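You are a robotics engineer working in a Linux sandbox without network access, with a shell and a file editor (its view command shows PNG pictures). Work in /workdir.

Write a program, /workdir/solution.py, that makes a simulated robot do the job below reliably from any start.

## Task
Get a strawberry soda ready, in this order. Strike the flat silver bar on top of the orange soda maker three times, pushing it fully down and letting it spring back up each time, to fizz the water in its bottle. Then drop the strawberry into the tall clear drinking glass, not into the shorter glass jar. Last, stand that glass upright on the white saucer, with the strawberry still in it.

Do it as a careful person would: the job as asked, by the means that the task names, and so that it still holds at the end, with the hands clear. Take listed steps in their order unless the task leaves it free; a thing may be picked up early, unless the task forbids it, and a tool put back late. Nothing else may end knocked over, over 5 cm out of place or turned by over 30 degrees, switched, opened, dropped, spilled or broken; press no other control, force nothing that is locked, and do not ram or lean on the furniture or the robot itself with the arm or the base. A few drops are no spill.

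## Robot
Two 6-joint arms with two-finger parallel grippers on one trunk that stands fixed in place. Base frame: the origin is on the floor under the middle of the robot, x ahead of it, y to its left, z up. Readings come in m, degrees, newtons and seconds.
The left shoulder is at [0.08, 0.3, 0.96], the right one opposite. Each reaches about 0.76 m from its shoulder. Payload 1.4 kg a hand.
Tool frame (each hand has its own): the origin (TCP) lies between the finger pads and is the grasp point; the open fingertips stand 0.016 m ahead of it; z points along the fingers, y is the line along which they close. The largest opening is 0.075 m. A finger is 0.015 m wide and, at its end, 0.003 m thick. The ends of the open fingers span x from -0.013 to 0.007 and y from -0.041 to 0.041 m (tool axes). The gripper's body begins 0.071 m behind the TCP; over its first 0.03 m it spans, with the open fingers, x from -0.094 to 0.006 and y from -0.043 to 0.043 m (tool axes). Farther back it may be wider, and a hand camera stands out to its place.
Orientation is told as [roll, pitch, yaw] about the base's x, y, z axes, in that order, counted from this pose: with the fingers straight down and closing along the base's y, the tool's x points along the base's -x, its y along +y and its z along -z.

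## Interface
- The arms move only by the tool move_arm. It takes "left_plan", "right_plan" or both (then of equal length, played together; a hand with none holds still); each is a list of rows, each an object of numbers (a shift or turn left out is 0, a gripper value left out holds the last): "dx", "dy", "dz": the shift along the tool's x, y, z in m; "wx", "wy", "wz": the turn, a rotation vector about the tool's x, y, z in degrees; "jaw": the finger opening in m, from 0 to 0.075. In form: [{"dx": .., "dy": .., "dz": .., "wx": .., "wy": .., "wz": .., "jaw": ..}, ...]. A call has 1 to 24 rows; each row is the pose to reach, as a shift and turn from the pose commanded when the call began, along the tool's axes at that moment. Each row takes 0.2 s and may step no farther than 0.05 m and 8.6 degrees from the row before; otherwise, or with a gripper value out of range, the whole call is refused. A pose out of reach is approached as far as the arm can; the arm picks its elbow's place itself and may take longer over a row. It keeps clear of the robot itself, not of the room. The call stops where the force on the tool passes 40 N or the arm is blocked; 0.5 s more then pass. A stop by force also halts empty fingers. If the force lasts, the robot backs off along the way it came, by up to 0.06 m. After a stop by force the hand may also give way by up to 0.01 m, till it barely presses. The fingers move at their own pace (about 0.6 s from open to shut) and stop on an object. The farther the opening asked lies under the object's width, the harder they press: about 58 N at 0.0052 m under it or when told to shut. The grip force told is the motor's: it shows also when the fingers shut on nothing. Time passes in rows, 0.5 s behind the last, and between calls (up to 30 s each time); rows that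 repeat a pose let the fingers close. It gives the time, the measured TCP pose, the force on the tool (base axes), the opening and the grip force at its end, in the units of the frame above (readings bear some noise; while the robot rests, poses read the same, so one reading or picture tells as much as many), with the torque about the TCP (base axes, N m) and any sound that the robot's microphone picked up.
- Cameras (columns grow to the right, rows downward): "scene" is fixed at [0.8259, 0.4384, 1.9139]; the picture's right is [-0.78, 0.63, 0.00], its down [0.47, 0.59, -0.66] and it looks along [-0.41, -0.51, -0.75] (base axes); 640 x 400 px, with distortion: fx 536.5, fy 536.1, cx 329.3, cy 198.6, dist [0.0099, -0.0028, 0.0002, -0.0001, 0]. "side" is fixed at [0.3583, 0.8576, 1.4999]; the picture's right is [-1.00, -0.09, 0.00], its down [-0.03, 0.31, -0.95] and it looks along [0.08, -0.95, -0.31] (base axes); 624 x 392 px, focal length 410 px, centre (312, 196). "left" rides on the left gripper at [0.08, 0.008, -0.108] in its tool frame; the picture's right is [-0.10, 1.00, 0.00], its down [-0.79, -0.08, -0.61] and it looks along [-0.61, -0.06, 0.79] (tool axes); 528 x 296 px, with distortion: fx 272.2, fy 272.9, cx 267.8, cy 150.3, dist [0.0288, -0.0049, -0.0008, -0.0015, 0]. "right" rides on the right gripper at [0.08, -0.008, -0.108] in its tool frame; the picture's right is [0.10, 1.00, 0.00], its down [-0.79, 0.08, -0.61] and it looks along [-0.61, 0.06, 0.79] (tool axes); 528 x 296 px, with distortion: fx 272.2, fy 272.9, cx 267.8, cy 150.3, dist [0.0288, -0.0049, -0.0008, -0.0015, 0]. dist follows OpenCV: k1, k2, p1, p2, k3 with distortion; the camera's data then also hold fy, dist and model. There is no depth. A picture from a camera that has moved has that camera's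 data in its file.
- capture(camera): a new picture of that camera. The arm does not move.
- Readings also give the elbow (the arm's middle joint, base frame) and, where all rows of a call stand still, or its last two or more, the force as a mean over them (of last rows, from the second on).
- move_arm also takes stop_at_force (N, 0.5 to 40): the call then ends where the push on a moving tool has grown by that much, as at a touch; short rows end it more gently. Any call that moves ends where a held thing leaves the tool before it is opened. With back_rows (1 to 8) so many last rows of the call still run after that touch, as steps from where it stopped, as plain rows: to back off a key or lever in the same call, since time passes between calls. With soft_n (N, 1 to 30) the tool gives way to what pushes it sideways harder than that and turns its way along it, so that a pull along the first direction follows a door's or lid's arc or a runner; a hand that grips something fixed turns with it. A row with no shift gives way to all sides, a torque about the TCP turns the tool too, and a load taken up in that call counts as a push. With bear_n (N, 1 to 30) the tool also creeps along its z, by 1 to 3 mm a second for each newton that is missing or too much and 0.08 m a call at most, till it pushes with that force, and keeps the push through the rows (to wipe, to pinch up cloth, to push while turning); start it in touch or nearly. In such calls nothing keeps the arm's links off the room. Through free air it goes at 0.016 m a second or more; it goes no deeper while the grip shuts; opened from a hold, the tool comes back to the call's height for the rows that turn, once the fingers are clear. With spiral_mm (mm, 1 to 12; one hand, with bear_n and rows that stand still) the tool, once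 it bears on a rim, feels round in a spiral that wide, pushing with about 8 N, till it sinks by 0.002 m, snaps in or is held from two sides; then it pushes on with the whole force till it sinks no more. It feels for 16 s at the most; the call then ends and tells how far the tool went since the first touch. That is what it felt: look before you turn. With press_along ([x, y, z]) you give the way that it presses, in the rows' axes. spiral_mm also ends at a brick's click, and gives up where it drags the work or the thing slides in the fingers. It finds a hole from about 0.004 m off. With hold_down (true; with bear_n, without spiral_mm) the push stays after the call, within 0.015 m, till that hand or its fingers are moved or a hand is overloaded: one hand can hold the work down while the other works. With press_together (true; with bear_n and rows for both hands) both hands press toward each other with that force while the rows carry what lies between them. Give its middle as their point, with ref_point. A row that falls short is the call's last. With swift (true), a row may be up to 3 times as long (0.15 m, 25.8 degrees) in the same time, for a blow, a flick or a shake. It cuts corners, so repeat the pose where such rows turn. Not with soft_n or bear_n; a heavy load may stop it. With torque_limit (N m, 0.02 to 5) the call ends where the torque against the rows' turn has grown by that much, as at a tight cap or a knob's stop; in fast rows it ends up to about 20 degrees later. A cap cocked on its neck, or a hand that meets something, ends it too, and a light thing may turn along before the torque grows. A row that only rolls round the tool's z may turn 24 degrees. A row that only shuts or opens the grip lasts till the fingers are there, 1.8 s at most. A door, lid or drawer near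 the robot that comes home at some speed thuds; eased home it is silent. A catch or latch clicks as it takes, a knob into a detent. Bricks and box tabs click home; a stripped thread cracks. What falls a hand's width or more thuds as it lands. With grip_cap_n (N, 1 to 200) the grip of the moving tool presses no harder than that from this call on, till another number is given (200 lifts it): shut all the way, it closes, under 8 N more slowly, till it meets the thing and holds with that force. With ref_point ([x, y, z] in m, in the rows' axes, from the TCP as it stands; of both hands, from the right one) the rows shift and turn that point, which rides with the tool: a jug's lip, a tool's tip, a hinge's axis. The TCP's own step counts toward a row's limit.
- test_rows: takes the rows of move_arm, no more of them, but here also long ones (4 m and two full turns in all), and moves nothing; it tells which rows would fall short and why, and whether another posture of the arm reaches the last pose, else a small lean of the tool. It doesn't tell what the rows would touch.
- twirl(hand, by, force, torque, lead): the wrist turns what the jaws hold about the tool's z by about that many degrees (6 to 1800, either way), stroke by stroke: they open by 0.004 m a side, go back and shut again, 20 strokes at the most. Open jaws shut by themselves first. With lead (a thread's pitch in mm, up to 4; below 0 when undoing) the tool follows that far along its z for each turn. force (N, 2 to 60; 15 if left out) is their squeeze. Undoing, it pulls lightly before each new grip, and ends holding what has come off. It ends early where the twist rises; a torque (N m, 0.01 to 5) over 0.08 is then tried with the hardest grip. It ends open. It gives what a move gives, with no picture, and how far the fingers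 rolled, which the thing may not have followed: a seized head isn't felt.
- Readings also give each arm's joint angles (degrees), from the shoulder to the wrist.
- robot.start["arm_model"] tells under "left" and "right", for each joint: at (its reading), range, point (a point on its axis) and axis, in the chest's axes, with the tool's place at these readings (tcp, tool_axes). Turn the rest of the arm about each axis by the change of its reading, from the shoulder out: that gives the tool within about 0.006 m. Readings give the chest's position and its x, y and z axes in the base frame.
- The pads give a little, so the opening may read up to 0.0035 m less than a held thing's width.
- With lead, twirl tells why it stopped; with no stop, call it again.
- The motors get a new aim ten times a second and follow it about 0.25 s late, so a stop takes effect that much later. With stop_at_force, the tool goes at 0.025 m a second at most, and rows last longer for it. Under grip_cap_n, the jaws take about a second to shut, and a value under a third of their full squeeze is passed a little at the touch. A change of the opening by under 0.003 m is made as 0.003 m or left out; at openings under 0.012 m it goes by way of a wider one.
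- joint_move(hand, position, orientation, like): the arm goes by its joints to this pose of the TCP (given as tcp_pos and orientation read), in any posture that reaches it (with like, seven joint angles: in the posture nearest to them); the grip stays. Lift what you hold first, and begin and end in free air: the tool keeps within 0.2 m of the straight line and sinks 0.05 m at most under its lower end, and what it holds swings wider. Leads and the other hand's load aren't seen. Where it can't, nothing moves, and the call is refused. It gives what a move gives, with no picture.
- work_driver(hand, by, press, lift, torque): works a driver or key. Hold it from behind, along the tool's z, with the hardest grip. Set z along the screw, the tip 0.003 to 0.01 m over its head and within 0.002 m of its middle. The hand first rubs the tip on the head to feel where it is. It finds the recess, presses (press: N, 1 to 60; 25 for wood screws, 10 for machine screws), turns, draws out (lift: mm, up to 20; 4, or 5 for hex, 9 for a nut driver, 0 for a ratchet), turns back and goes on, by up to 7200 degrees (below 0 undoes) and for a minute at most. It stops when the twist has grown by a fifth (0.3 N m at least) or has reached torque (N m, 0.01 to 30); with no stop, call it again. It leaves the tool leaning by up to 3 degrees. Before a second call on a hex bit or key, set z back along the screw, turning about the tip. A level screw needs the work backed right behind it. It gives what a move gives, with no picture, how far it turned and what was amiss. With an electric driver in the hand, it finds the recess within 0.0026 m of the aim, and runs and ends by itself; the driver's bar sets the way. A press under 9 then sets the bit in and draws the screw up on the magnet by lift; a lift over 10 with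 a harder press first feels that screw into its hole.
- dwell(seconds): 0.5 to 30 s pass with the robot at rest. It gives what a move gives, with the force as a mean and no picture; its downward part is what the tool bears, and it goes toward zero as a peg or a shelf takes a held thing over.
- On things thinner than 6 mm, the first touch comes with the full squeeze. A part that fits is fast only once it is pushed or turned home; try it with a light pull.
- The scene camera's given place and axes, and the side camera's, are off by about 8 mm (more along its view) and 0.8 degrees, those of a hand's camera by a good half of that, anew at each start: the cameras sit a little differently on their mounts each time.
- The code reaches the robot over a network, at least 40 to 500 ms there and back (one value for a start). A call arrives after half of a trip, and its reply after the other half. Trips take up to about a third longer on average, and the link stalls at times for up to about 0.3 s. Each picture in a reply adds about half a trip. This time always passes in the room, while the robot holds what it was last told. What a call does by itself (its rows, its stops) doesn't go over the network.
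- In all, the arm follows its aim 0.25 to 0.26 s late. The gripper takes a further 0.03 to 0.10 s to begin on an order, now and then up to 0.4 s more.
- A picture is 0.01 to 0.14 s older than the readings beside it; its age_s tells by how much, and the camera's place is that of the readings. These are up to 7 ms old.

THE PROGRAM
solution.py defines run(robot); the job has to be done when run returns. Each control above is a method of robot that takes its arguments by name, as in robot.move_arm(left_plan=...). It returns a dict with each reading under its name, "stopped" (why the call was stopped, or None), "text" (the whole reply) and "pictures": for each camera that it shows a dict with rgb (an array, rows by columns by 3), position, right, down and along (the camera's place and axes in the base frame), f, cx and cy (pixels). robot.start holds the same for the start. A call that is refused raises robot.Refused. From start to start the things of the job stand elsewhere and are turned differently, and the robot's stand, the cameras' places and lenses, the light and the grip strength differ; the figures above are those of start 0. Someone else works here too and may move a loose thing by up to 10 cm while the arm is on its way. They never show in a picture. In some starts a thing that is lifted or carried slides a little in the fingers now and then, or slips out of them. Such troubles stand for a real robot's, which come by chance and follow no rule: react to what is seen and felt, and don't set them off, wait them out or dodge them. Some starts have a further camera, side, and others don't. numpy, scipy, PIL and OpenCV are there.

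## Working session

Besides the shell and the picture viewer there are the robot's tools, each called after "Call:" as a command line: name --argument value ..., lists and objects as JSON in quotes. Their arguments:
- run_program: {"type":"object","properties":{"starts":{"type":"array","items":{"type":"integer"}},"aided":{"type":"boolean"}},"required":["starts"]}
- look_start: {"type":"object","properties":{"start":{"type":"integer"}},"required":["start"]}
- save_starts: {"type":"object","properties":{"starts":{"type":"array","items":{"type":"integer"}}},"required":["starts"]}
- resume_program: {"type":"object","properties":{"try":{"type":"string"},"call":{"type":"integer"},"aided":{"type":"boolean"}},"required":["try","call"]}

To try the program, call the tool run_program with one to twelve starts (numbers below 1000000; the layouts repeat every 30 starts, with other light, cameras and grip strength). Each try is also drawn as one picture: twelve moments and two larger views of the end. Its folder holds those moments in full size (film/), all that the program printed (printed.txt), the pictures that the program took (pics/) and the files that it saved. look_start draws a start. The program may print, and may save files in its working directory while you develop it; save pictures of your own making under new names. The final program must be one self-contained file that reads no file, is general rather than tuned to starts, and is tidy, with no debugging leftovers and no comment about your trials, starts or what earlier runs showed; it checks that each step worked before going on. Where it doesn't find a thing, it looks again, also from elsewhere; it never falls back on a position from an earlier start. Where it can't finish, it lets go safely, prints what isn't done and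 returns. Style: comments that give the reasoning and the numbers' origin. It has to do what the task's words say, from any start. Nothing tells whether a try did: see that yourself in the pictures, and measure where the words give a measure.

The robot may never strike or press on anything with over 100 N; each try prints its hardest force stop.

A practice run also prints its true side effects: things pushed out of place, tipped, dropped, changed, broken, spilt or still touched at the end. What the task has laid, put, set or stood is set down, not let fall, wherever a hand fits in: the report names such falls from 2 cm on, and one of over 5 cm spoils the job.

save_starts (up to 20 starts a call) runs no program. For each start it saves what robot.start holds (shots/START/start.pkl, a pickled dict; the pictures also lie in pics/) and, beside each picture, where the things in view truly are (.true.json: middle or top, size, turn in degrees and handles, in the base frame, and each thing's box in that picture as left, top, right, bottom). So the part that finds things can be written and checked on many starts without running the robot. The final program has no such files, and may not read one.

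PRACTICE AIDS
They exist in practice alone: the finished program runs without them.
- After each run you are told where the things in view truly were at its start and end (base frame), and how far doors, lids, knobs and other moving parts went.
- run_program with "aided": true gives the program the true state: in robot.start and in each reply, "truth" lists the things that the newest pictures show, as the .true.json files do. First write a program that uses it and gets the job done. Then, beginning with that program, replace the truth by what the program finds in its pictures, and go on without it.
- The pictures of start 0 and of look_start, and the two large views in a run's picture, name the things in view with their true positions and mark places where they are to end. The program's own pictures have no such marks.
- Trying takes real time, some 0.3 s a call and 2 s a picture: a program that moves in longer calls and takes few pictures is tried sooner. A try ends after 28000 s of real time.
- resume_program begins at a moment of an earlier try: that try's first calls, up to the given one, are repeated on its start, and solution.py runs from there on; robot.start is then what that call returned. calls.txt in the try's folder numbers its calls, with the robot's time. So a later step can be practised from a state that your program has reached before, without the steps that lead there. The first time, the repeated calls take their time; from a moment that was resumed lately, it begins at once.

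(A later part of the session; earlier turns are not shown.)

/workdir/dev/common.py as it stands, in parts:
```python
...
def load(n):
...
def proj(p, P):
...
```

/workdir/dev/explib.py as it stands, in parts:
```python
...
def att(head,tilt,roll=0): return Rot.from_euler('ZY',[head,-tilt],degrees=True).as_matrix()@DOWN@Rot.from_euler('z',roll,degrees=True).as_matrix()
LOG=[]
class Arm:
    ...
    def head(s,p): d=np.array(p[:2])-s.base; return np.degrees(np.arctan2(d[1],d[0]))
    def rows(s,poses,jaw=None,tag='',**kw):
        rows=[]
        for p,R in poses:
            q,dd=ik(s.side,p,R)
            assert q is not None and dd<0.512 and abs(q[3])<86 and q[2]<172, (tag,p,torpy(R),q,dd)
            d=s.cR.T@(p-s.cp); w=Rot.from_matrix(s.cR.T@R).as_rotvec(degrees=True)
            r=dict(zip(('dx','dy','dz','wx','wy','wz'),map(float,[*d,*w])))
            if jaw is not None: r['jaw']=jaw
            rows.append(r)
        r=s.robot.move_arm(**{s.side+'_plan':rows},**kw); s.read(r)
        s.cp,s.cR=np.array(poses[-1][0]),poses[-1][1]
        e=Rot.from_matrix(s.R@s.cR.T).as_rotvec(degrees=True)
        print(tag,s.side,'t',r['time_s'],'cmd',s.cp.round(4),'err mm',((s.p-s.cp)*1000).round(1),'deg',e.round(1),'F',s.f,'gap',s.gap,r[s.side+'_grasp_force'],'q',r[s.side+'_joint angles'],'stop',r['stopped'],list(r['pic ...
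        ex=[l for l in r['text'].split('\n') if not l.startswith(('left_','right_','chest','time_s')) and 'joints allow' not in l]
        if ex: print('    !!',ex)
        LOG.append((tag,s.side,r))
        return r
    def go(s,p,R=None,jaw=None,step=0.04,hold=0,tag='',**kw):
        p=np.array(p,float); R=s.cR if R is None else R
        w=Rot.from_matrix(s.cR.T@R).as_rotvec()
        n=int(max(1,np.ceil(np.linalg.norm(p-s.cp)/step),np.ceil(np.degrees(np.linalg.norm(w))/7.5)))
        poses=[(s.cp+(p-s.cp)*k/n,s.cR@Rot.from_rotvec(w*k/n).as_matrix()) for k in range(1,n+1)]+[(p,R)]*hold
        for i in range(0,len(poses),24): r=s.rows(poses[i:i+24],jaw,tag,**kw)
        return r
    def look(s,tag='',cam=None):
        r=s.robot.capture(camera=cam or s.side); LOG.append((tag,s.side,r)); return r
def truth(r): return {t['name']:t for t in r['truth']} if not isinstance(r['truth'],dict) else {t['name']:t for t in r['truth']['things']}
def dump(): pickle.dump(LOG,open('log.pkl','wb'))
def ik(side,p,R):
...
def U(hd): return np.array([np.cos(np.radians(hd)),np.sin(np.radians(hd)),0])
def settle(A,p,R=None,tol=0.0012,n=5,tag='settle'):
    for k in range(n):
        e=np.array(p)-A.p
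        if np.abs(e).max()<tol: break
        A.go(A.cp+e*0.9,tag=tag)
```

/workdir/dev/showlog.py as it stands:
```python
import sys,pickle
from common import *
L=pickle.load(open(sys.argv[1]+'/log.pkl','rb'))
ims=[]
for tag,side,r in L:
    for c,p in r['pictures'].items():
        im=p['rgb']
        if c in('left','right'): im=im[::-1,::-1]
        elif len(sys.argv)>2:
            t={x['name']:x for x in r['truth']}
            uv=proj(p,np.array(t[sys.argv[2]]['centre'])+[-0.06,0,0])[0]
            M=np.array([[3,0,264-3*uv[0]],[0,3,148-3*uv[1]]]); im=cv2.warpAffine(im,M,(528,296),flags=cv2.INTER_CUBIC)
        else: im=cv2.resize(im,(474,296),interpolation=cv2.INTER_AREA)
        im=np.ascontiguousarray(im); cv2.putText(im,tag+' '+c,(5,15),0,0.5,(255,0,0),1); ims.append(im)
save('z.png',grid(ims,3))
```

```bash
cd /workdir/dev && cat >> explib.py <<'EOF'
def fk(side,q):
    yaw,q1,q3,q4,q5,q6=np.radians(q); sg=1 if side=='left' else -1
    e=np.array([np.cos(yaw),np.sin(yaw),0]); n=np.array([-e[1],e[0],0]); d=lambda a: np.sin(a)*e+[0,0,np.cos(a)]
    l=d(q1+q3+q4); W=np.array([0.06,0.3*sg,0.96])+0.02*e+0.264*d(q1)+0.2522*d(q1+q3-np.radians(13.76))+0.074*l
    z=l*np.cos(q5)+n*np.sin(q5); y0=n*np.cos(q5)-l*np.sin(q5); y=y0*np.cos(q6)+np.cross(z,y0)*np.sin(q6); x=np.cross(y,z)
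    return W+0.0438*x+0.1664*z, np.stack([x,y,z],1)
def ok(side,p,R):
    q,d=ik(side,p,R); return q is not None and d<0.500 and abs(q[3])<82 and q[2]<165
def tilt_for(A,pts,lo=10,hd=None):
    for t in range(lo,110,5):
        if all(ok(A.side,p,att(A.head(p) if hd is None else hd,t)) for p in pts): return t
def jgo(A,p,R,jaw=None,tag='',**kw):
    q0=ik(A.side,A.cp,A.cR)[0]; q1=ik(A.side,p,R)[0]
    for n in range(1,60):
        P=[fk(A.side,q0+(q1-q0)*k/n) for k in range(n+1)]
        if all(np.linalg.norm(a[0]-b[0])<0.042 and Rot.from_matrix(a[1].T@b[1]).magnitude()<0.135 for a,b in zip(P,P[1:])): break
    P=P[1:]
    for i in range(0,len(P),24): r=A.rows(P[i:i+24],jaw,tag,**kw)
    return r
EOF
cat > e4.py <<'EOF'
def run(robot):
    T=truth(robot.start)
    g=np.array(T['water glass']['centre']); b=np.array(T['strawberry']['centre']); sc=np.array(T['saucer']['centre']); h=np.array(T['soda maker lever']['handles'][0])
    def pt(r,*n): print('      ',[(k,truth(r)[k]['centre'],truth(r)[k].get('tilt')) for k in n if k in truth(r)])
    try:
        side='left' if g[1]+sc[1]>0 else 'right'; A=Arm(robot,side); y=A.base[1]
        A.go([0.31,y,1.0],att(0,5),tag='up')
        hd=A.head(h); u=U(hd); B=np.array([*A.base,0])
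        jgo(A,B+0.28*u+[0,0,1.10],att(hd,25),tag='s1'); A.look('s1')
        hd=A.head(b); u=U(hd); t=tilt_for(A,[b+[0,0,0.07]],15); R=att(hd,t); print('tilt',t)
        p=b-0.04*u+[0,0,0.16]; jgo(A,p,att(hd,tilt_for(A,[p],t)),tag='b1',jaw=0.06); A.look('b1')
        jgo(A,b-0.08*R[:,2]+[0,0,0.005],R,tag='b2'); A.look('b2')
        A.go(b-0.04*R[:,2]+[0,0,0.005],R,tag='b3'); settle(A,b-0.04*R[:,2]+[0,0,0.005]); A.look('b3')
        A.go(A.cp+0.04*R[:,2],tag='b4',step=0.015); settle(A,b+[0,0,0.005]); A.look('b4')
        r=A.go(A.cp,jaw=0,grip_cap_n=4,hold=0,tag='close'); pt(r,'strawberry'); A.look('closed')
        r=jgo(A,p,att(hd,tilt_for(A,[p],t)),tag='lift'); pt(r,'strawberry')
        hd=A.head(g); u=U(hd); R=att(hd,tilt_for(A,[g+[0,0,0.12]],25))
        r=jgo(A,g-0.08*u+[0,0,0.13],R,tag='g1'); pt(r,'strawberry'); A.look('g1')
        r=A.go(g+[0,0,0.09],R,tag='g2'); settle(A,g+[0,0,0.09]); pt(A.r,'strawberry'); A.look('g2'); A.look('g2','side')
        r=A.go(A.cp,jaw=0.045,tag='drop'); pt(r,'strawberry','water glass'); A.look('dropped')
        jgo(A,g-0.08*u+[0,0,0.10],att(hd,45),jaw=0.075,tag='h1'); A.look('h1')
        R=att(hd,55)
        A.go(g-0.11*u+[0,0,0.04],R,tag='h2'); A.look('h2')
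        A.go(g-0.07*u+[0,0,0.0],R,tag='h3'); settle(A,g-0.07*u); A.look('h3')
        A.go(A.cp+0.035*u,tag='h4',step=0.015); settle(A,g-0.035*u); A.look('h4')
        A.go(A.cp+0.035*u,tag='h5',step=0.015); settle(A,g); A.look('h5'); pt(A.r,'water glass')
        r=A.go(A.cp,jaw=0,grip_cap_n=25,tag='grip'); pt(r,'water glass'); A.look('grip'); A.look('grip','side')
        r=A.go(A.cp+[0,0,0.07],step=0.015,tag='lift'); pt(r,'water glass','strawberry'); A.look('lift')
        hd=A.head(sc); u=U(hd); R=att(hd,55)
        r=A.go([*(sc-0.08*u)[:2],A.cp[2]],R,step=0.025,tag='carry'); pt(r,'water glass','strawberry'); A.look('carry')
        r=A.go([*sc[:2],A.cp[2]],R,step=0.025,tag='carry'); pt(r,'water glass','strawberry'); A.look('carry2')
        for k in range(8):
            r=A.go(A.cp-[0,0,0.01],tag='lower'); pt(r,'water glass'); print(A.p)
        A.look('set');A.look('set','side')
        r=A.go(A.cp,jaw=0.075,tag='open'); pt(r,'water glass','strawberry')
        r=A.go(A.cp-0.08*u+[0,0,0.03],step=0.02,tag='back'); pt(r,'water glass','strawberry'); A.look('back')
    finally: dump()
EOF
cat explib.py e4.py > ../solution.py; python3 -c "
from explib import *
p,R=fk('left',[10,20,70,30,15,-20]); print(ik('left',p,R))"
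```

```text
(array([ 10.,  20.,  70.,  30.,  15., -20.]), np.float64(0.4553029587748393))
```

Call:
run_program --starts '[16]' --aided true

```text
start 16: the program ran to its end; ended at 66 s after 71 calls; force stops 0; side effects: none; picture: runs/006_start16/film.png
truly, at the start (base frame, m): soda maker lever middle [0.716, -0.08, 1.245], turned to -0.0 degrees (shut 0.0, open 8.0); strawberry middle [0.506, -0.059, 0.905], turned 144.0 degrees; water glass middle [0.44, -0.204, 0.945], turned 105.0 degrees; saucer middle [0.434, 0.082, 0.902], turned 167.0 degrees; scrub brush middle [0.46, 0.34, 0.925], turned 90.0 degrees; yogurt jar middle [0.53, 0.48, 0.933], turned -90.0 degrees; spoon drawer middle [0.551, -0.435, 0.748], slid to 0.0 (shut 0.0, open 0.359); utensil drawer middle [0.55, 0.15, 0.748], slid to 0.0 (shut 0.0, open 0.359); yogurt maker button middle [0.638, 0.43, 0.934], slid to -0.0 (shut 0.0, open 0.004); yogurt starter cup middle [0.5, 0.64, 0.92], turned 90.0 degrees; ice bin middle [0.66, -0.444, 0.965], turned -90.0 degrees; filtered water jug middle [0.715, 0.2, 0.964], turned -90.0 degrees; gravity water filter middle [0.73, 0.2, 0.989], turned -90.0 degrees; soda maker bottle middle [0.68, -0.08, 1.012], turned -90.0 degrees; yogurt maker middle [0.715, 0.48, 0.955], turned -90.0 degrees
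truly, at the end (base frame, m): soda maker lever middle [0.716, -0.08, 1.245], turned to -0.0 degrees (shut 0.0, open 8.0); strawberry middle [0.462, -0.127, 0.905], turned 141.0 degrees; water glass middle [0.433, 0.089, 0.95], turned 136.0 degrees; saucer middle [0.434, 0.082, 0.902], turned 166.0 degrees; scrub brush middle [0.46, 0.34, 0.925], turned 90.0 degrees; yogurt jar middle [0.53, 0.48, 0.933], turned -90.0 degrees; utensil drawer middle [0.55, 0.15, 0.748], slid to 0.0 (shut 0.0, open 0.359); soda maker bottle middle [0.68, -0.08, 1.012], turned -90.0 degrees; water filter tap middle [0.68, 0.167, 1.068], turned to -0.0 degrees (shut 0.0, open 90.0); yogurt maker button middle [0.638, 0.43, 0.934], slid to -0.0 (shut 0.0, open 0.004); soda maker seal middle [0.68, -0.08, 1.138], slid to -0.0 (shut 0.0, open 0.008); filtered water jug middle [0.715, 0.2, 0.964], turned -90.0 degrees; yogurt starter cup middle [0.5, 0.64, 0.92], turned 90.0 degrees; gravity water filter middle [0.73, 0.2, 0.989], turned -90.0 degrees; soda maker middle [0.73, -0.08, 1.055], turned -90.0 degrees; water filter crock middle [0.73, 0.2, 1.143], turned -90.0 degrees
truly, parts that move: soda maker lever turns from 0 (shut) to 8 (open) degrees: -0 at the start, -0 to -0 on the way, -0 at the end; spoon drawer slides from 0 (shut) to 359 (open) mm: 0 at the start, 0 to 0 on the way, 0 at the end; utensil drawer slides from 0 (shut) to 359 (open) mm: 0 at the start, 0 to 0 on the way, 0 at the end; yogurt maker button slides from 0 (shut) to 4 (open) mm: -0 at the start, -0 to -0 on the way, -0 at the end; ice maker button slides from 0 (shut) to 4 (open) mm: -0 at the start, -0 to -0 on the way, -0 at the end; soda maker seal slides from 0 (shut) to 8 (open) mm: -0 at the start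, -0 to -0 on the way, -0 at the end; water filter tap turns from 0 (shut) to 90 (open) degrees: -0 at the start, -0 to -0 on the way, -0 at the end
] deg [-1.7  1.8 -0.3] F [2.1 0.7 0.1] gap 0.0682 25.9 q [45.5, 20.5, 0.0, 89.7, 17.3, 90.1, 0.2] stop None []
       [('water glass', [0.427, 0.082, 0.996], 3)]
[0.4297 0.0757 0.9978]
lower right t 56.9 cmd [0.434  0.082  0.9944] err mm [-4.7 -7.3 -8.9] deg [-1.9  2.1 -0.3] F [0.4 1.1 0.4] gap 0.0682 25.7 q [45.4, 20.9, 0.0, 91.7, 15.2, 90.0, 0.2] stop None []
       [('water glass', [0.426, 0.081, 0.984], 3)]
[0.4293 0.0747 0.9855]
lower right t 57.8 cmd [0.434  0.082  0.9844] err mm [-5.6 -7.2 -8.1] deg [-1.9  2.1 -0.3] F [ 0.6  0.5 -0.1] gap 0.0682 25.5 q [45.5, 21.1, 0.0, 93.6, 13.1, 90.1, 0.2] stop None []
       [('water glass', [0.426, 0.081, 0.975], 3)]
[0.4284 0.0748 0.9763]
lower right t 58.7 cmd [0.434  0.082  0.9744] err mm [-6.3 -6.8 -7.5] deg [-1.9  2.1 -0.2] F [ 1.1  0.6 -1. ] gap 0.0682 25.8 q [45.6, 21.5, 0.0, 95.2, 11.1, 90.1, 0.2] stop None []
       [('water glass', [0.425, 0.081, 0.965], 3)]
[0.4277 0.0752 0.9669]
lower right t 59.6 cmd [0.434  0.082  0.9644] err mm [-5.2 -5.2 -7.3] deg [-1.9  2.1 -0.2] F [-1.6 -2.6  0.4] gap 0.0682 25.7 q [45.6, 22.4, 0.0, 96.3, 9.1, 90.1, 0.3] stop None []
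       [('water glass', [0.427, 0.082, 0.956], 3)]
[0.4288 0.0768 0.9571]
lower right t 60.5 cmd [0.434  0.082  0.9544] err mm [-3.  -4.7 -2.2] deg [-1.3  1.5 -0.2] F [ 1.  -1.   1.8] gap 0.0682 25.4 q [45.5, 22.7, 0.0, 97.6, 6.7, 90.0, 0.2] stop None []
       [('water glass', [0.428, 0.084, 0.951], 2)]
[0.431  0.0773 0.9522]
lower right t 61.5 cmd [0.434  0.082  0.9444] err mm [ 0.2 -2.2  6.6] deg [-0.   0.3 -0.3] F [3.4 3.  1.9] gap 0.0682 26.1 q [45.4, 22.8, 0.0, 98.9, 3.5, 90.0, 0.2] stop None []
       [('water glass', [0.431, 0.087, 0.95], 1)]
[0.4342 0.0798 0.951 ]
lower right t 62.4 cmd [0.434  0.082  0.9344] err mm [ 2.2  1.3 15.6] deg [ 1.  -0.8 -0.3] F [0.2 0.9 3.9] gap 0.0682 25.9 q [45.5, 23.1, 0.0, 99.9, 0.7, 90.0, 0.2] stop None []
       [('water glass', [0.433, 0.089, 0.95], 0)]
[0.4362 0.0833 0.95  ]
open right t 64.2 cmd [0.434  0.082  0.9344] err mm [ 1.2  0.4 12. ] deg [ 0.9 -0.7 -0. ] F [0.5 0.4 2.9] gap 0.075 0.1 q [45.5, 23.1, 0.0, 100.5, 0.3, 89.9, 0.1] stop None []
       [('water glass', [0.433, 0.089, 0.95], 0), ('strawberry', [0.462, -0.127, 0.905], 0)]
back right t 65.9 cmd [0.378  0.0248 0.9644] err mm [3.5 2.2 0.7] deg [ 0.4 -0.3  0.1] F [ 3.   2.1 -0.6] gap 0.075 0.1 q [45.4, 6.1, 0.0, 117.3, 1.1, 89.7, -0.1] stop None []
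       [('water glass', [0.433, 0.089, 0.95], 0), ('strawberry', [0.462, -0.127, 0.905], 0)]
```

```bash
cd /workdir/dev && head -62 ../runs/006_start16/printed.txt | sed 's/ q \[.*\] stop/ stop/; s/stop None \[\]//' | cut -c1-170; python3 showlog.py ../runs/006_start16 "water glass"
```

```text
up right t 1.2 cmd [ 0.31 -0.3   1.  ] err mm [-3.1 -1.1 -3.7] deg [-0.   0.7  0.2] F [ 0.2  1.5 -2.7] gap 0.075 0.1 
s1 right t 2.8 cmd [ 0.3218 -0.2007  1.1   ] err mm [ 2.4 -0.8 -4.8] deg [0.1 0.3 0.1] F [-0.6 -0.4 -2.2] gap 0.075 0.1 
tilt 25
b1 right t 4.9 cmd [ 0.4708 -0.078   1.065 ] err mm [ 0.7 -3.7  1. ] deg [ 0.1  0.3 -0.1] F [1.8 1.  1.7] gap 0.06 0.0 
b2 right t 6.4 cmd [ 0.4763 -0.0751  0.9825] err mm [ 1.2 -2.9  2.8] deg [ 0.3 -0.6  0. ] F [-7.7 -5.3 -3.8] gap 0.06 0.1 
b3 right t 7.9 cmd [ 0.4911 -0.067   0.9463] err mm [ 1.  -1.4  5.6] deg [ 0.4 -0.6  0.1] F [3.7 1.7 2.4] gap 0.06 0.1 
settle right t 8.8 cmd [ 0.4903 -0.0658  0.9412] err mm [ 1.  -2.2  4.6] deg [ 0.3 -0.5  0.1] F [ 2.1 -0.5  0.9] gap 0.06 0.0 
b4 right t 10.4 cmd [ 0.5051 -0.0578  0.9049] err mm [-0.  -1.5  5. ] deg [ 0.2 -0.1  0.2] F [-5.7 -3.7  0.1] gap 0.06 0.1 
close right t 15.1 cmd [ 0.5051 -0.0578  0.9049] err mm [ 1.8 -0.4  4.6] deg [ 0.3 -0.3  0.1] F [-4.1 -2.  -0.9] gap 0.0 0.1 
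       [('strawberry', [0.462, -0.127, 0.905], 0)]
lift right t 17.0 cmd [ 0.4708 -0.078   1.065 ] err mm [ 0.6 -2.  -8.1] deg [-0.3  0.7 -0.1] F [3.7 2.3 1. ] gap 0.0 0.1 
       [('strawberry', [0.462, -0.127, 0.905], 0)]
g1 right t 18.7 cmd [ 0.3624 -0.2236  1.075 ] err mm [ 1.7  1.  -1.3] deg [ 0.1 -0.6  0.1] F [3.  1.9 4.1] gap 0.0 0.1 
       [('strawberry', [0.462, -0.127, 0.905], 0)]
g2 right t 20.4 cmd [ 0.44  -0.204  1.035] err mm [-4.6  2.  -1.3] deg [-0.1  0.4  0.3] F [-5.  -1.7 -2.9] gap 0.0 0.0 
settle right t 21.3 cmd [ 0.4441 -0.2058  1.0362] err mm [-1.8  3.4 -0.3] deg [-0.  -0.2  0.2] F [-4.6 -0.4 -3.3] gap 0.0 0.1 
settle right t 22.2 cmd [ 0.4421 -0.2072  1.0354] err mm [-0.3  2.5 -0.9] deg [-0.1 -0.1  0.1] F [2.7 1.2 2. ] gap 0.0 0.1 
settle right t 23.1 cmd [ 0.4404 -0.2066  1.0358] err mm [ 1.1  1.9 -2.2] deg [-0.1  0.1  0.1] F [3.5 1.1 2. ] gap 0.0 0.1 
settle right t 24.1 cmd [ 0.4391 -0.206   1.0371] err mm [ 1.9  1.5 -3.4] deg [-0.1  0.1  0.1] F [1.7 0.9 0.7] gap 0.0 0.0 
settle right t 25.0 cmd [ 0.4382 -0.2055  1.0382] err mm [ 1.9  0.9 -4.4] deg [-0.2  0.3  0.1] F [1.6 0.1 0.1] gap 0.0 0.1 
       [('strawberry', [0.462, -0.127, 0.905], 0)]
drop right t 26.9 cmd [ 0.4382 -0.2055  1.0382] err mm [ 0.1  0.6 -4.2] deg [-0.2  0.6  0.2] F [-0.3 -1.  -1.1] gap 0.0445 0.2 
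       [('strawberry', [0.462, -0.127, 0.905], 0), ('water glass', [0.44, -0.204, 0.945], 0)]
h1 right t 28.6 cmd [ 0.3624 -0.2236  1.045 ] err mm [ 0.1 -0.3  2.2] deg [0.1 0.  0.2] F [1.3 0.2 4.3] gap 0.0745 0.1 
h2 right t 30.0 cmd [ 0.3334 -0.2309  0.985 ] err mm [ 2.9 -0.2  3.4] deg [0.1 0.2 0.2] F [1.6 1.1 2.8] gap 0.0745 0.0 
h3 right t 31.4 cmd [ 0.3721 -0.2211  0.945 ] err mm [ 2.  -0.3  7.5] deg [ 0.2 -0.4  0.2] F [-2.5 -1.2  1.1] gap 0.0745 0.1 
settle right t 32.4 cmd [ 0.3704 -0.2209  0.9382] err mm [ 0.5 -0.8  4.4] deg [0.1 0.1 0.3] F [ 0.8 -0.3  2.1] gap 0.0745 0.0 
settle right t 33.3 cmd [ 0.3715 -0.2204  0.9404] err mm [-0.5 -1.5  2. ] deg [0.1 0.1 0.2] F [-2.1 -0.5 -0.1] gap 0.0745 0.0 
settle right t 34.2 cmd [ 0.3725 -0.2197  0.9427] err mm [-1.4 -1.8 -1.1] deg [0.  0.3 0.3] F [-1.7 -1.7 -2.4] gap 0.0745 0.0 
settle right t 35.1 cmd [ 0.3734 -0.2194  0.9458] err mm [-1.  -0.6 -1.4] deg [0.1 0.  0.3] F [-3.  -1.3 -2. ] gap 0.0745 0.1 
h4 right t 36.8 cmd [ 0.4074 -0.2108  0.9458] err mm [-4.6 -0.4 -3.4] deg [-0.1  0.8  0.2] F [-3.5 -2.6 -0.8] gap 0.0745 0.0 
settle right t 37.7 cmd [ 0.4103 -0.2121  0.9481] err mm [-2.9  0.6 -2.6] deg [0.  0.4 0.1] F [-3.2  1.  -0.4] gap 0.0745 0.1 
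settle right t 38.6 cmd [ 0.4091 -0.213   0.9477] err mm [-1.7  1.3 -2.1] deg [0.  0.4 0.1] F [0.1 0.3 0. ] gap 0.0745 0.1 
settle right t 39.6 cmd [ 0.4079 -0.2138  0.9472] err mm [-0.5  1.9 -1.6] deg [ 0.   0.4 -0. ] F [ 0.6  1.3 -0.4] gap 0.0745 0.0 
settle right t 40.5 cmd [ 0.4067 -0.2144  0.9466] err mm [0.2 2.3 0.4] deg [ 0.1  0.1 -0. ] F [3.4 1.9 1.4] gap 0.0745 0.0 
settle right t 41.4 cmd [ 0.4059 -0.2149  0.9448] err mm [-0.2  2.3 -0.7] deg [ 0.   0.3 -0. ] F [2.7 2.3 2.4] gap 0.0745 0.1 
h5 right t 43.1 cmd [ 0.4399 -0.2063  0.9448] err mm [-4.9  0.3 -3.1] deg [-0.   0.7 -0. ] F [-3.  -0.3  0.3] gap 0.0745 0.0 
settle right t 44.0 cmd [ 0.4444 -0.2045  0.9478] err mm [-1.7  0.3 -0.7] deg [ 0.2  0.  -0. ] F [-3.5  0.5 -1.8] gap 0.0745 0.2 
settle right t 44.9 cmd [ 0.4419 -0.2043  0.9459] err mm [0.7 0.5 0.8] deg [0.2 0.  0.1] F [0.3 0.  0.5] gap 0.0745 0.0 
settle right t 45.8 cmd [ 0.4396 -0.2045  0.9444] err mm [ 0.3  0.6 -0.3] deg [0.1 0.3 0.2] F [3.8 1.2 0.6] gap 0.0745 0.0 
       [('water glass', [0.44, -0.204, 0.945], 0)]
grip right t 47.4 cmd [ 0.4396 -0.2045  0.9444] err mm [ 0.1  1.  -0.7] deg [0.1 0.2 0.1] F [-0.3 -0.6  0.3] gap 0.0682 25.4 
       [('water glass', [0.439, -0.202, 0.945], 0)]
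lift right t 49.8 cmd [ 0.4396 -0.2045  1.0144] err mm [ -8.6  -2.6 -18. ] deg [-0.7  3.4 -0. ] F [-0.7 -0.7 -3.8] gap 0.0682 26.1 
       [('water glass', [0.43, -0.204, 0.996], 3), ('strawberry', [0.462, -0.127, 0.905], 0)]
carry right t 52.9 cmd [0.378  0.0248 1.0144] err mm [ -5.7  -9.5 -14.7] deg [-2.3  2.5 -0.4] F [-5.1 -4.8 -5. ] gap 0.0682 25.8 
       [('water glass', [0.369, 0.022, 0.999], 3), ('strawberry', [0.462, -0.127, 0.905], 0)]
carry right t 54.7 cmd [0.434  0.082  1.0144] err mm [ -5.1  -8.7 -11.8] deg [-1.9  2.1 -0.4] F [-6.9 -5.  -4.1] gap 0.0682 25.5 
       [('water glass', [0.425, 0.08, 1.001], 3), ('strawberry', [0.462, -0.127, 0.905], 0)]
lower right t 56.0 cmd [0.434  0.082  1.0044] err mm [-4.3 -6.3 -6.6] deg [-1.7  1.8 -0.3] F [2.1 0.7 0.1] gap 0.0682 25.9 
       [('water glass', [0.427, 0.082, 0.996], 3)]
[0.4297 0.0757 0.9978]
lower right t 56.9 cmd [0.434  0.082  0.9944] err mm [-4.7 -7.3 -8.9] deg [-1.9  2.1 -0.3] F [0.4 1.1 0.4] gap 0.0682 25.7 
       [('water glass', [0.426, 0.081, 0.984], 3)]
[0.4293 0.0747 0.9855]
lower right t 57.8 cmd [0.434  0.082  0.9844] err mm [-5.6 -7.2 -8.1] deg [-1.9  2.1 -0.3] F [ 0.6  0.5 -0.1] gap 0.0682 25.5 
       [('water glass', [0.426, 0.081, 0.975], 3)]
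[0.4284 0.0748 0.9763]
lower right t 58.7 cmd [0.434  0.082  0.9744] err mm [-6.3 -6.8 -7.5] deg [-1.9  2.1 -0.2] F [ 1.1  0.6 -1. ] gap 0.0682 25.8 
       [('water glass', [0.425, 0.081, 0.965], 3)]
[0.4277 0.0752 0.9669]
lower right t 59.6 cmd [0.434  0.082  0.9644] err mm [-5.2 -5.2 -7.3] deg [-1.9  2.1 -0.2] F [-1.6 -2.6  0.4] gap 0.0682 25.7 
```

View /workdir/dev/z.png

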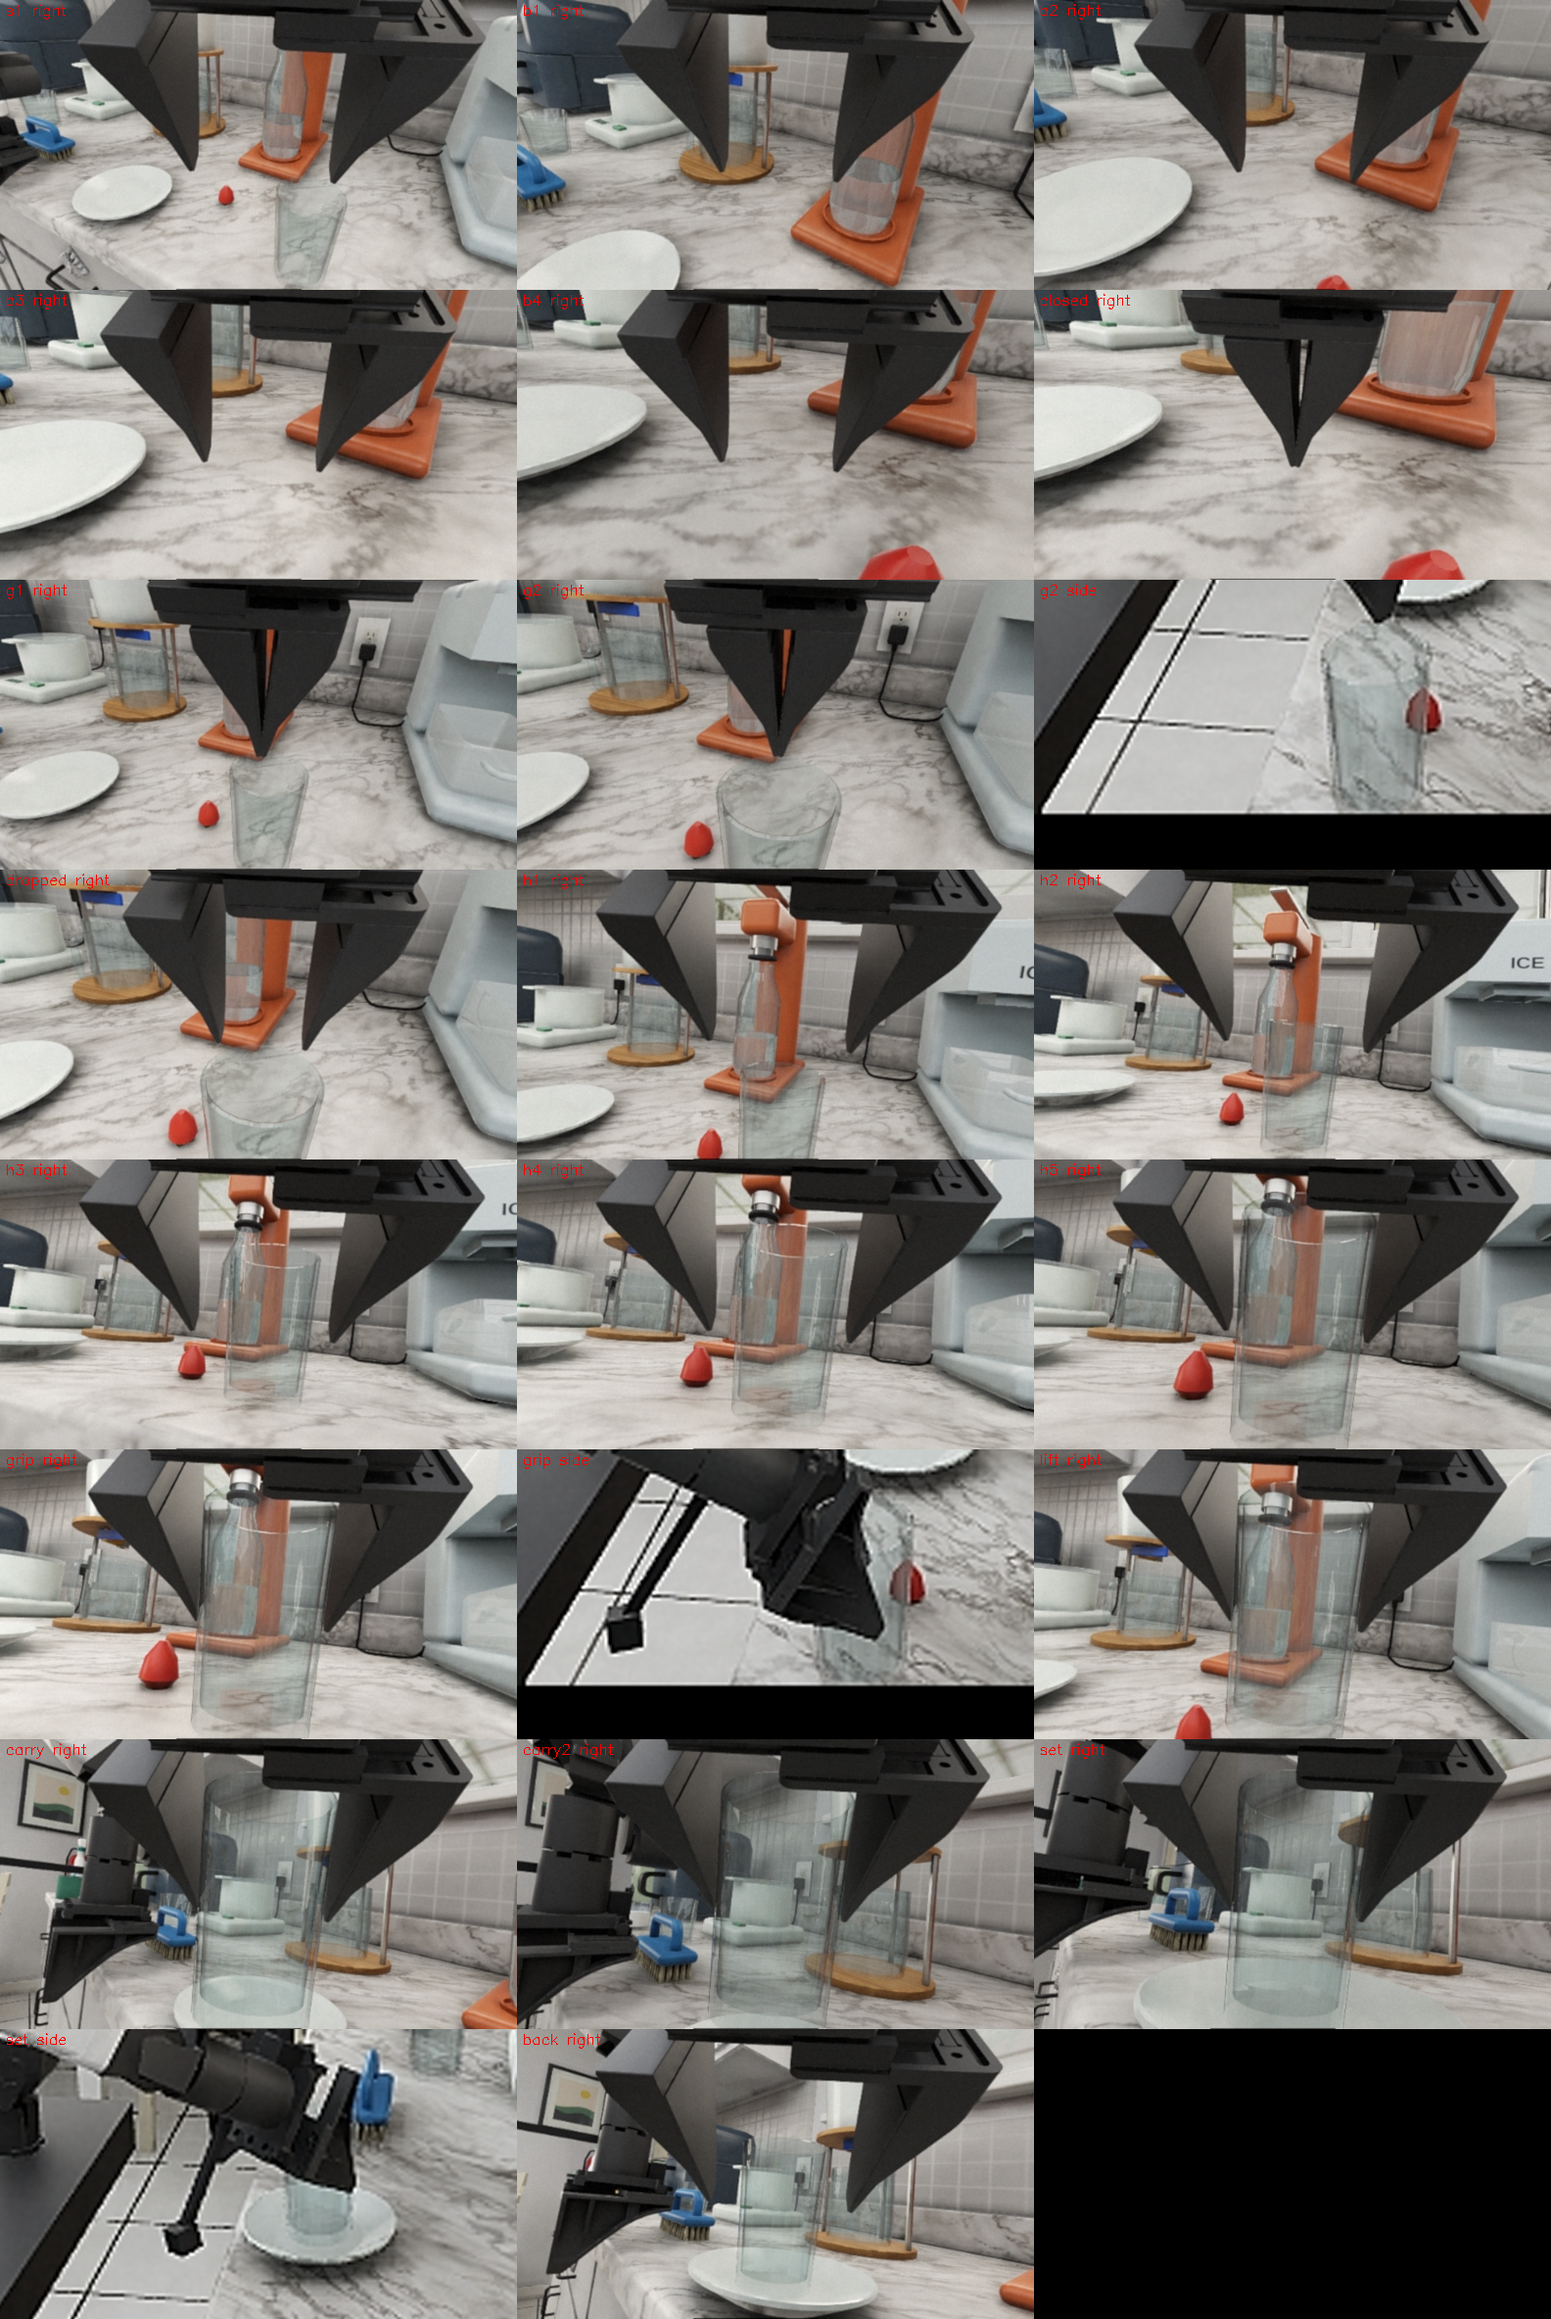

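```bash
cd /workdir/dev && python3 -c "
from explib import *
from common import *
for run in ('004_start0','005_start16','006_start16'):
  L=pickle.load(open(f'../runs/{run}/log.pkl','rb'))
  for tag,s,r in L:
    for c,p in r['pictures'].items():
        if c!=s: continue
        out=[]
        for t in r['truth']:
            if 'box' in t and t['name'] in('strawberry','soda maker seal','saucer','scrub brush','water filter tap'):
                b=t['box']; uv=proj(p,t['centre'])[0]; d=np.array([(b[0]+b[2])/2,(b[1]+b[3])/2])-uv
                out.append((t['name'][-6:],uv.round(0).tolist(),d.round(0).tolist()))
        if tag in('s1','s2','g1','h1','h3','carry','back'): print(run,tag,p['f'],out)
print(L[2][2]['truth'][1], L[2][2]['taken'])
"; python3 -c "
from common import *
for n in range(0,40,3):
    s,t=load(n); print(n,[(c,p['rgb'].shape[:2],p['f'],p['cx'],p['cy'],np.round(p.get('dist',[0])[0],3)) for c,p in s['pictures'].items() if c!='left'], s['pictures']['side']['position'])
"
```

```text
004_start0 s1 272.2 []
004_start0 s2 272.2 []
005_start16 s1 272.2 []
005_start16 s2 272.2 []
006_start16 s1 272.2 []
006_start16 g1 272.2 []
006_start16 h1 272.2 []
006_start16 h3 272.2 []
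006_start16 carry 272.2 []
006_start16 back 272.2 []
{'name': 'strawberry', 'centre': [0.506, -0.059, 0.905], 'size': [0.027, 0.027, 0.031], 'yaw': 144.0, 'tilt': 0, 'foot_top_z': [0.89, 0.921]} 
0 [('scene', (400, 640), 536.5, 329.3, 198.6, np.float64(0.01)), ('right', (296, 528), 272.2, 267.8, 150.3, np.float64(0.029)), ('side', (392, 624), 410.0, 312.0, 196.0, np.int64(0))] [0.3583 0.8576 1.4999]
3 [('scene', (400, 640), 454.0, 329.3, 198.6, np.float64(0.01)), ('right', (296, 528), 272.2, 267.8, 150.3, np.float64(0.029)), ('side', (392, 624), 538.5, 312.0, 196.0, np.int64(0))] [ 0.4196 -1.1734  1.6593]
6 [('scene', (400, 640), 391.5, 329.3, 198.6, np.float64(0.01)), ('right', (296, 528), 272.2, 267.8, 150.3, np.float64(0.029)), ('side', (392, 624), 500.7, 312.0, 196.0, np.int64(0))] [-0.2685  1.0995  1.668 ]
9 [('scene', (400, 640), 457.2, 329.3, 198.6, np.float64(0.01)), ('right', (296, 528), 272.2, 267.8, 150.3, np.float64(0.029)), ('side', (392, 624), 538.5, 312.0, 196.0, np.int64(0))] [ 0.4445 -1.2249  1.4754]
12 [('scene', (400, 640), 339.0, 329.3, 198.6, np.float64(0.01)), ('right', (296, 528), 272.2, 267.8, 150.3, np.float64(0.029)), ('side', (392, 624), 488.9, 312.0, 196.0, np.int64(0))] [ 0.4127 -0.8431  1.5355]
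15 [('scene', (400, 640), 540.9, 329.3, 198.6, np.float64(0.01)), ('right', (296, 528), 272.2, 267.8, 150.3, np.float64(0.029)), ('side', (392, 624), 453.1, 312.0, 196.0, np.int64(0))] [ 0.493  -0.8693  1.4315]
18 [('scene', (400, 640), 540.9, 329.3, 198.6, np.float64(0.01)), ('right', (296, 528), 272.2, 267.8, 150.3, np.float64(0.029)), ('side', (392, 624), 514.9, 312.0, 196.0, np.int64(0))] [ 0.4116 -0.8762  1.4148]
21 [('scene', (400, 640), 496.3, 329.3, 198.6, np.float64(0.01)), ('right', (296, 528), 272.2, 267.8, 150.3, np.float64(0.029)), ('side', (392, 624), 447.5, 312.0, 196.0, np.int64(0))] [ 0.1497 -1.083   1.7592]
24 [('scene', (400, 640), 540.9, 329.3, 198.6, np.float64(0.01)), ('right', (296, 528), 272.2, 267.8, 150.3, np.float64(0.029)), ('side', (392, 624), 333.6, 312.0, 196.0, np.int64(0))] [0.4578 1.044  1.5861]
27 [('scene', (400, 640), 395.3, 329.3, 198.6, np.float64(0.01)), ('right', (296, 528), 272.2, 267.8, 150.3, np.float64(0.029)), ('side', (392, 624), 375.4, 312.0, 196.0, np.int64(0))] [ 0.4856 -0.8947  1.4678]
30 [('scene', (400, 640), 532.9, 329.3, 198.6, np.float64(0.01)), ('right', (296, 528), 272.2, 267.8, 150.3, np.float64(0.029)), ('side', (392, 624), 394.9, 312.0, 196.0, np.int64(0))] [ 0.494  -0.8922  1.3772]
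33 [('scene', (400, 640), 391.9, 329.3, 198.6, np.float64(0.01)), ('right', (296, 528), 272.2, 267.8, 150.3, np.float64(0.029)), ('side', (392, 624), 535.6, 312.0, 196.0, np.int64(0))] [ 0.5395 -0.8341  1.5663]
36 [('scene', (400, 640), 404.5, 329.3, 198.6, np.float64(0.01)), ('right', (296, 528), 272.2, 267.8, 150.3, np.float64(0.029)), ('side', (392, 624), 523.7, 312.0, 196.0, np.int64(0))] [ 0.3267 -0.8203  1.5555]
39 [('scene', (400, 640), 400.4, 329.3, 198.6, np.float64(0.01)), ('right', (296, 528), 272.2, 267.8, 150.3, np.float64(0.029)), ('side', (392, 624), 463.5, 312.0, 196.0, np.int64(0))] [ 0.3308 -0.8367  1.5293]
```

```bash
cd /workdir/dev && cat > e5.py <<'EOF'
def run(robot):
    T=truth(robot.start)
    def pos(A,k):
        T.update(truth(A.r)); return np.array(T[k]['centre'])
    h=np.array(T['soda maker lever']['handles'][0])
    LOG.append(('start','none',robot.start))
    try:
        arms={s:Arm(robot,s) for s in('left','right')}
        for s,A in arms.items():
            A.go([0.30,A.base[1],1.01],att(0,5),tag='up')
            hd=A.head(h-[0.1,0,0]); jgo(A,np.array([*A.base,0])+0.25*U(hd)+[0,0,1.11],att(hd,24),tag='survey')
        for s,A in arms.items(): A.look('survey')
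        A.look('survey','scene'); A.look('survey','side')
        g=pos(A,'water glass'); sc=pos(A,'saucer')
        side=min(arms,key=lambda s:max(np.linalg.norm(p[:2]-arms[s].base) for p in(g,sc)))
        A=arms[side]; O=arms['left' if side=='right' else 'right']; B=np.array([*A.base,0])
        if side=='right':
            j=np.array([h[0]-0.11,h[1]+0.56,0.945]); hd=O.head(j); u=U(hd); p=j-0.08*u+[0,0,0.14]
            jgo(O,p,att(hd,tilt_for(O,[p],25)),tag='jar'); O.look('jar')
        hd=40 if O.side=='left' else -40
        jgo(O,np.array([*O.base,0])+0.22*U(hd)+[0,0,1.10],att(hd,20),tag='park')
        if side=='left' and h[1]>0 or side=='right' and h[1]<0:
            hd=A.head(h); u=U(hd)
            jgo(A,B+0.36*u+[0,0,1.22],att(hd,55),tag='l1'); A.look('l1')
            p=h-0.09*u+[0,0,-0.01]; jgo(A,p,att(hd,tilt_for(A,[p],70)),tag='l2',jaw=0.02); A.look('l2')
            jgo(A,B+0.36*u+[0,0,1.22],att(hd,55),tag='l1',jaw=0.075)
        for k,dz in(('saucer',0.16),('strawberry',0.15),('water glass',0.13)):
            o=pos(A,k); hd=A.head(o); u=U(hd); p=o-0.08*u+[0,0,dz]
            jgo(A,p,att(hd,tilt_for(A,[p],25)),tag=k); A.look(k)
        g=pos(A,'water glass'); hd=A.head(g); u=U(hd); p=g+[0,0,0.10]
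        jgo(A,p,att(hd,tilt_for(A,[p],25)),tag='over',jaw=0.027); A.look('over')
        R=att(hd,50)
        jgo(A,g-0.10*u+[0,0,0.11],att(hd,45),jaw=0.075,tag='h1'); A.look('h1')
        g=pos(A,'water glass')
        jgo(A,g-0.09*u+[0,0,0.03],R,tag='h2'); A.look('h2')
        g=pos(A,'water glass')
        A.go(g-0.06*u+[0,0,0.005],R,tag='h3'); A.look('h3')
        jgo(A,g-0.10*u+[0,0,0.11],att(hd,45),tag='h1')
        sc=pos(A,'saucer'); hd=A.head(sc); u=U(hd)
        jgo(A,sc-0.12*u+[0,0,0.15],att(hd,50),tag='c0')
        jgo(A,sc-0.11*u+[0,0,0.085],att(hd,50),tag='c1'); A.look('c1')
    finally: dump()
EOF
cat explib.py e5.py | sed "s/^        print(tag,s.side,'t'/        if r['stopped']: print(tag,s.side,'t'/" > ../solution.py
```

```text
(no output)
```

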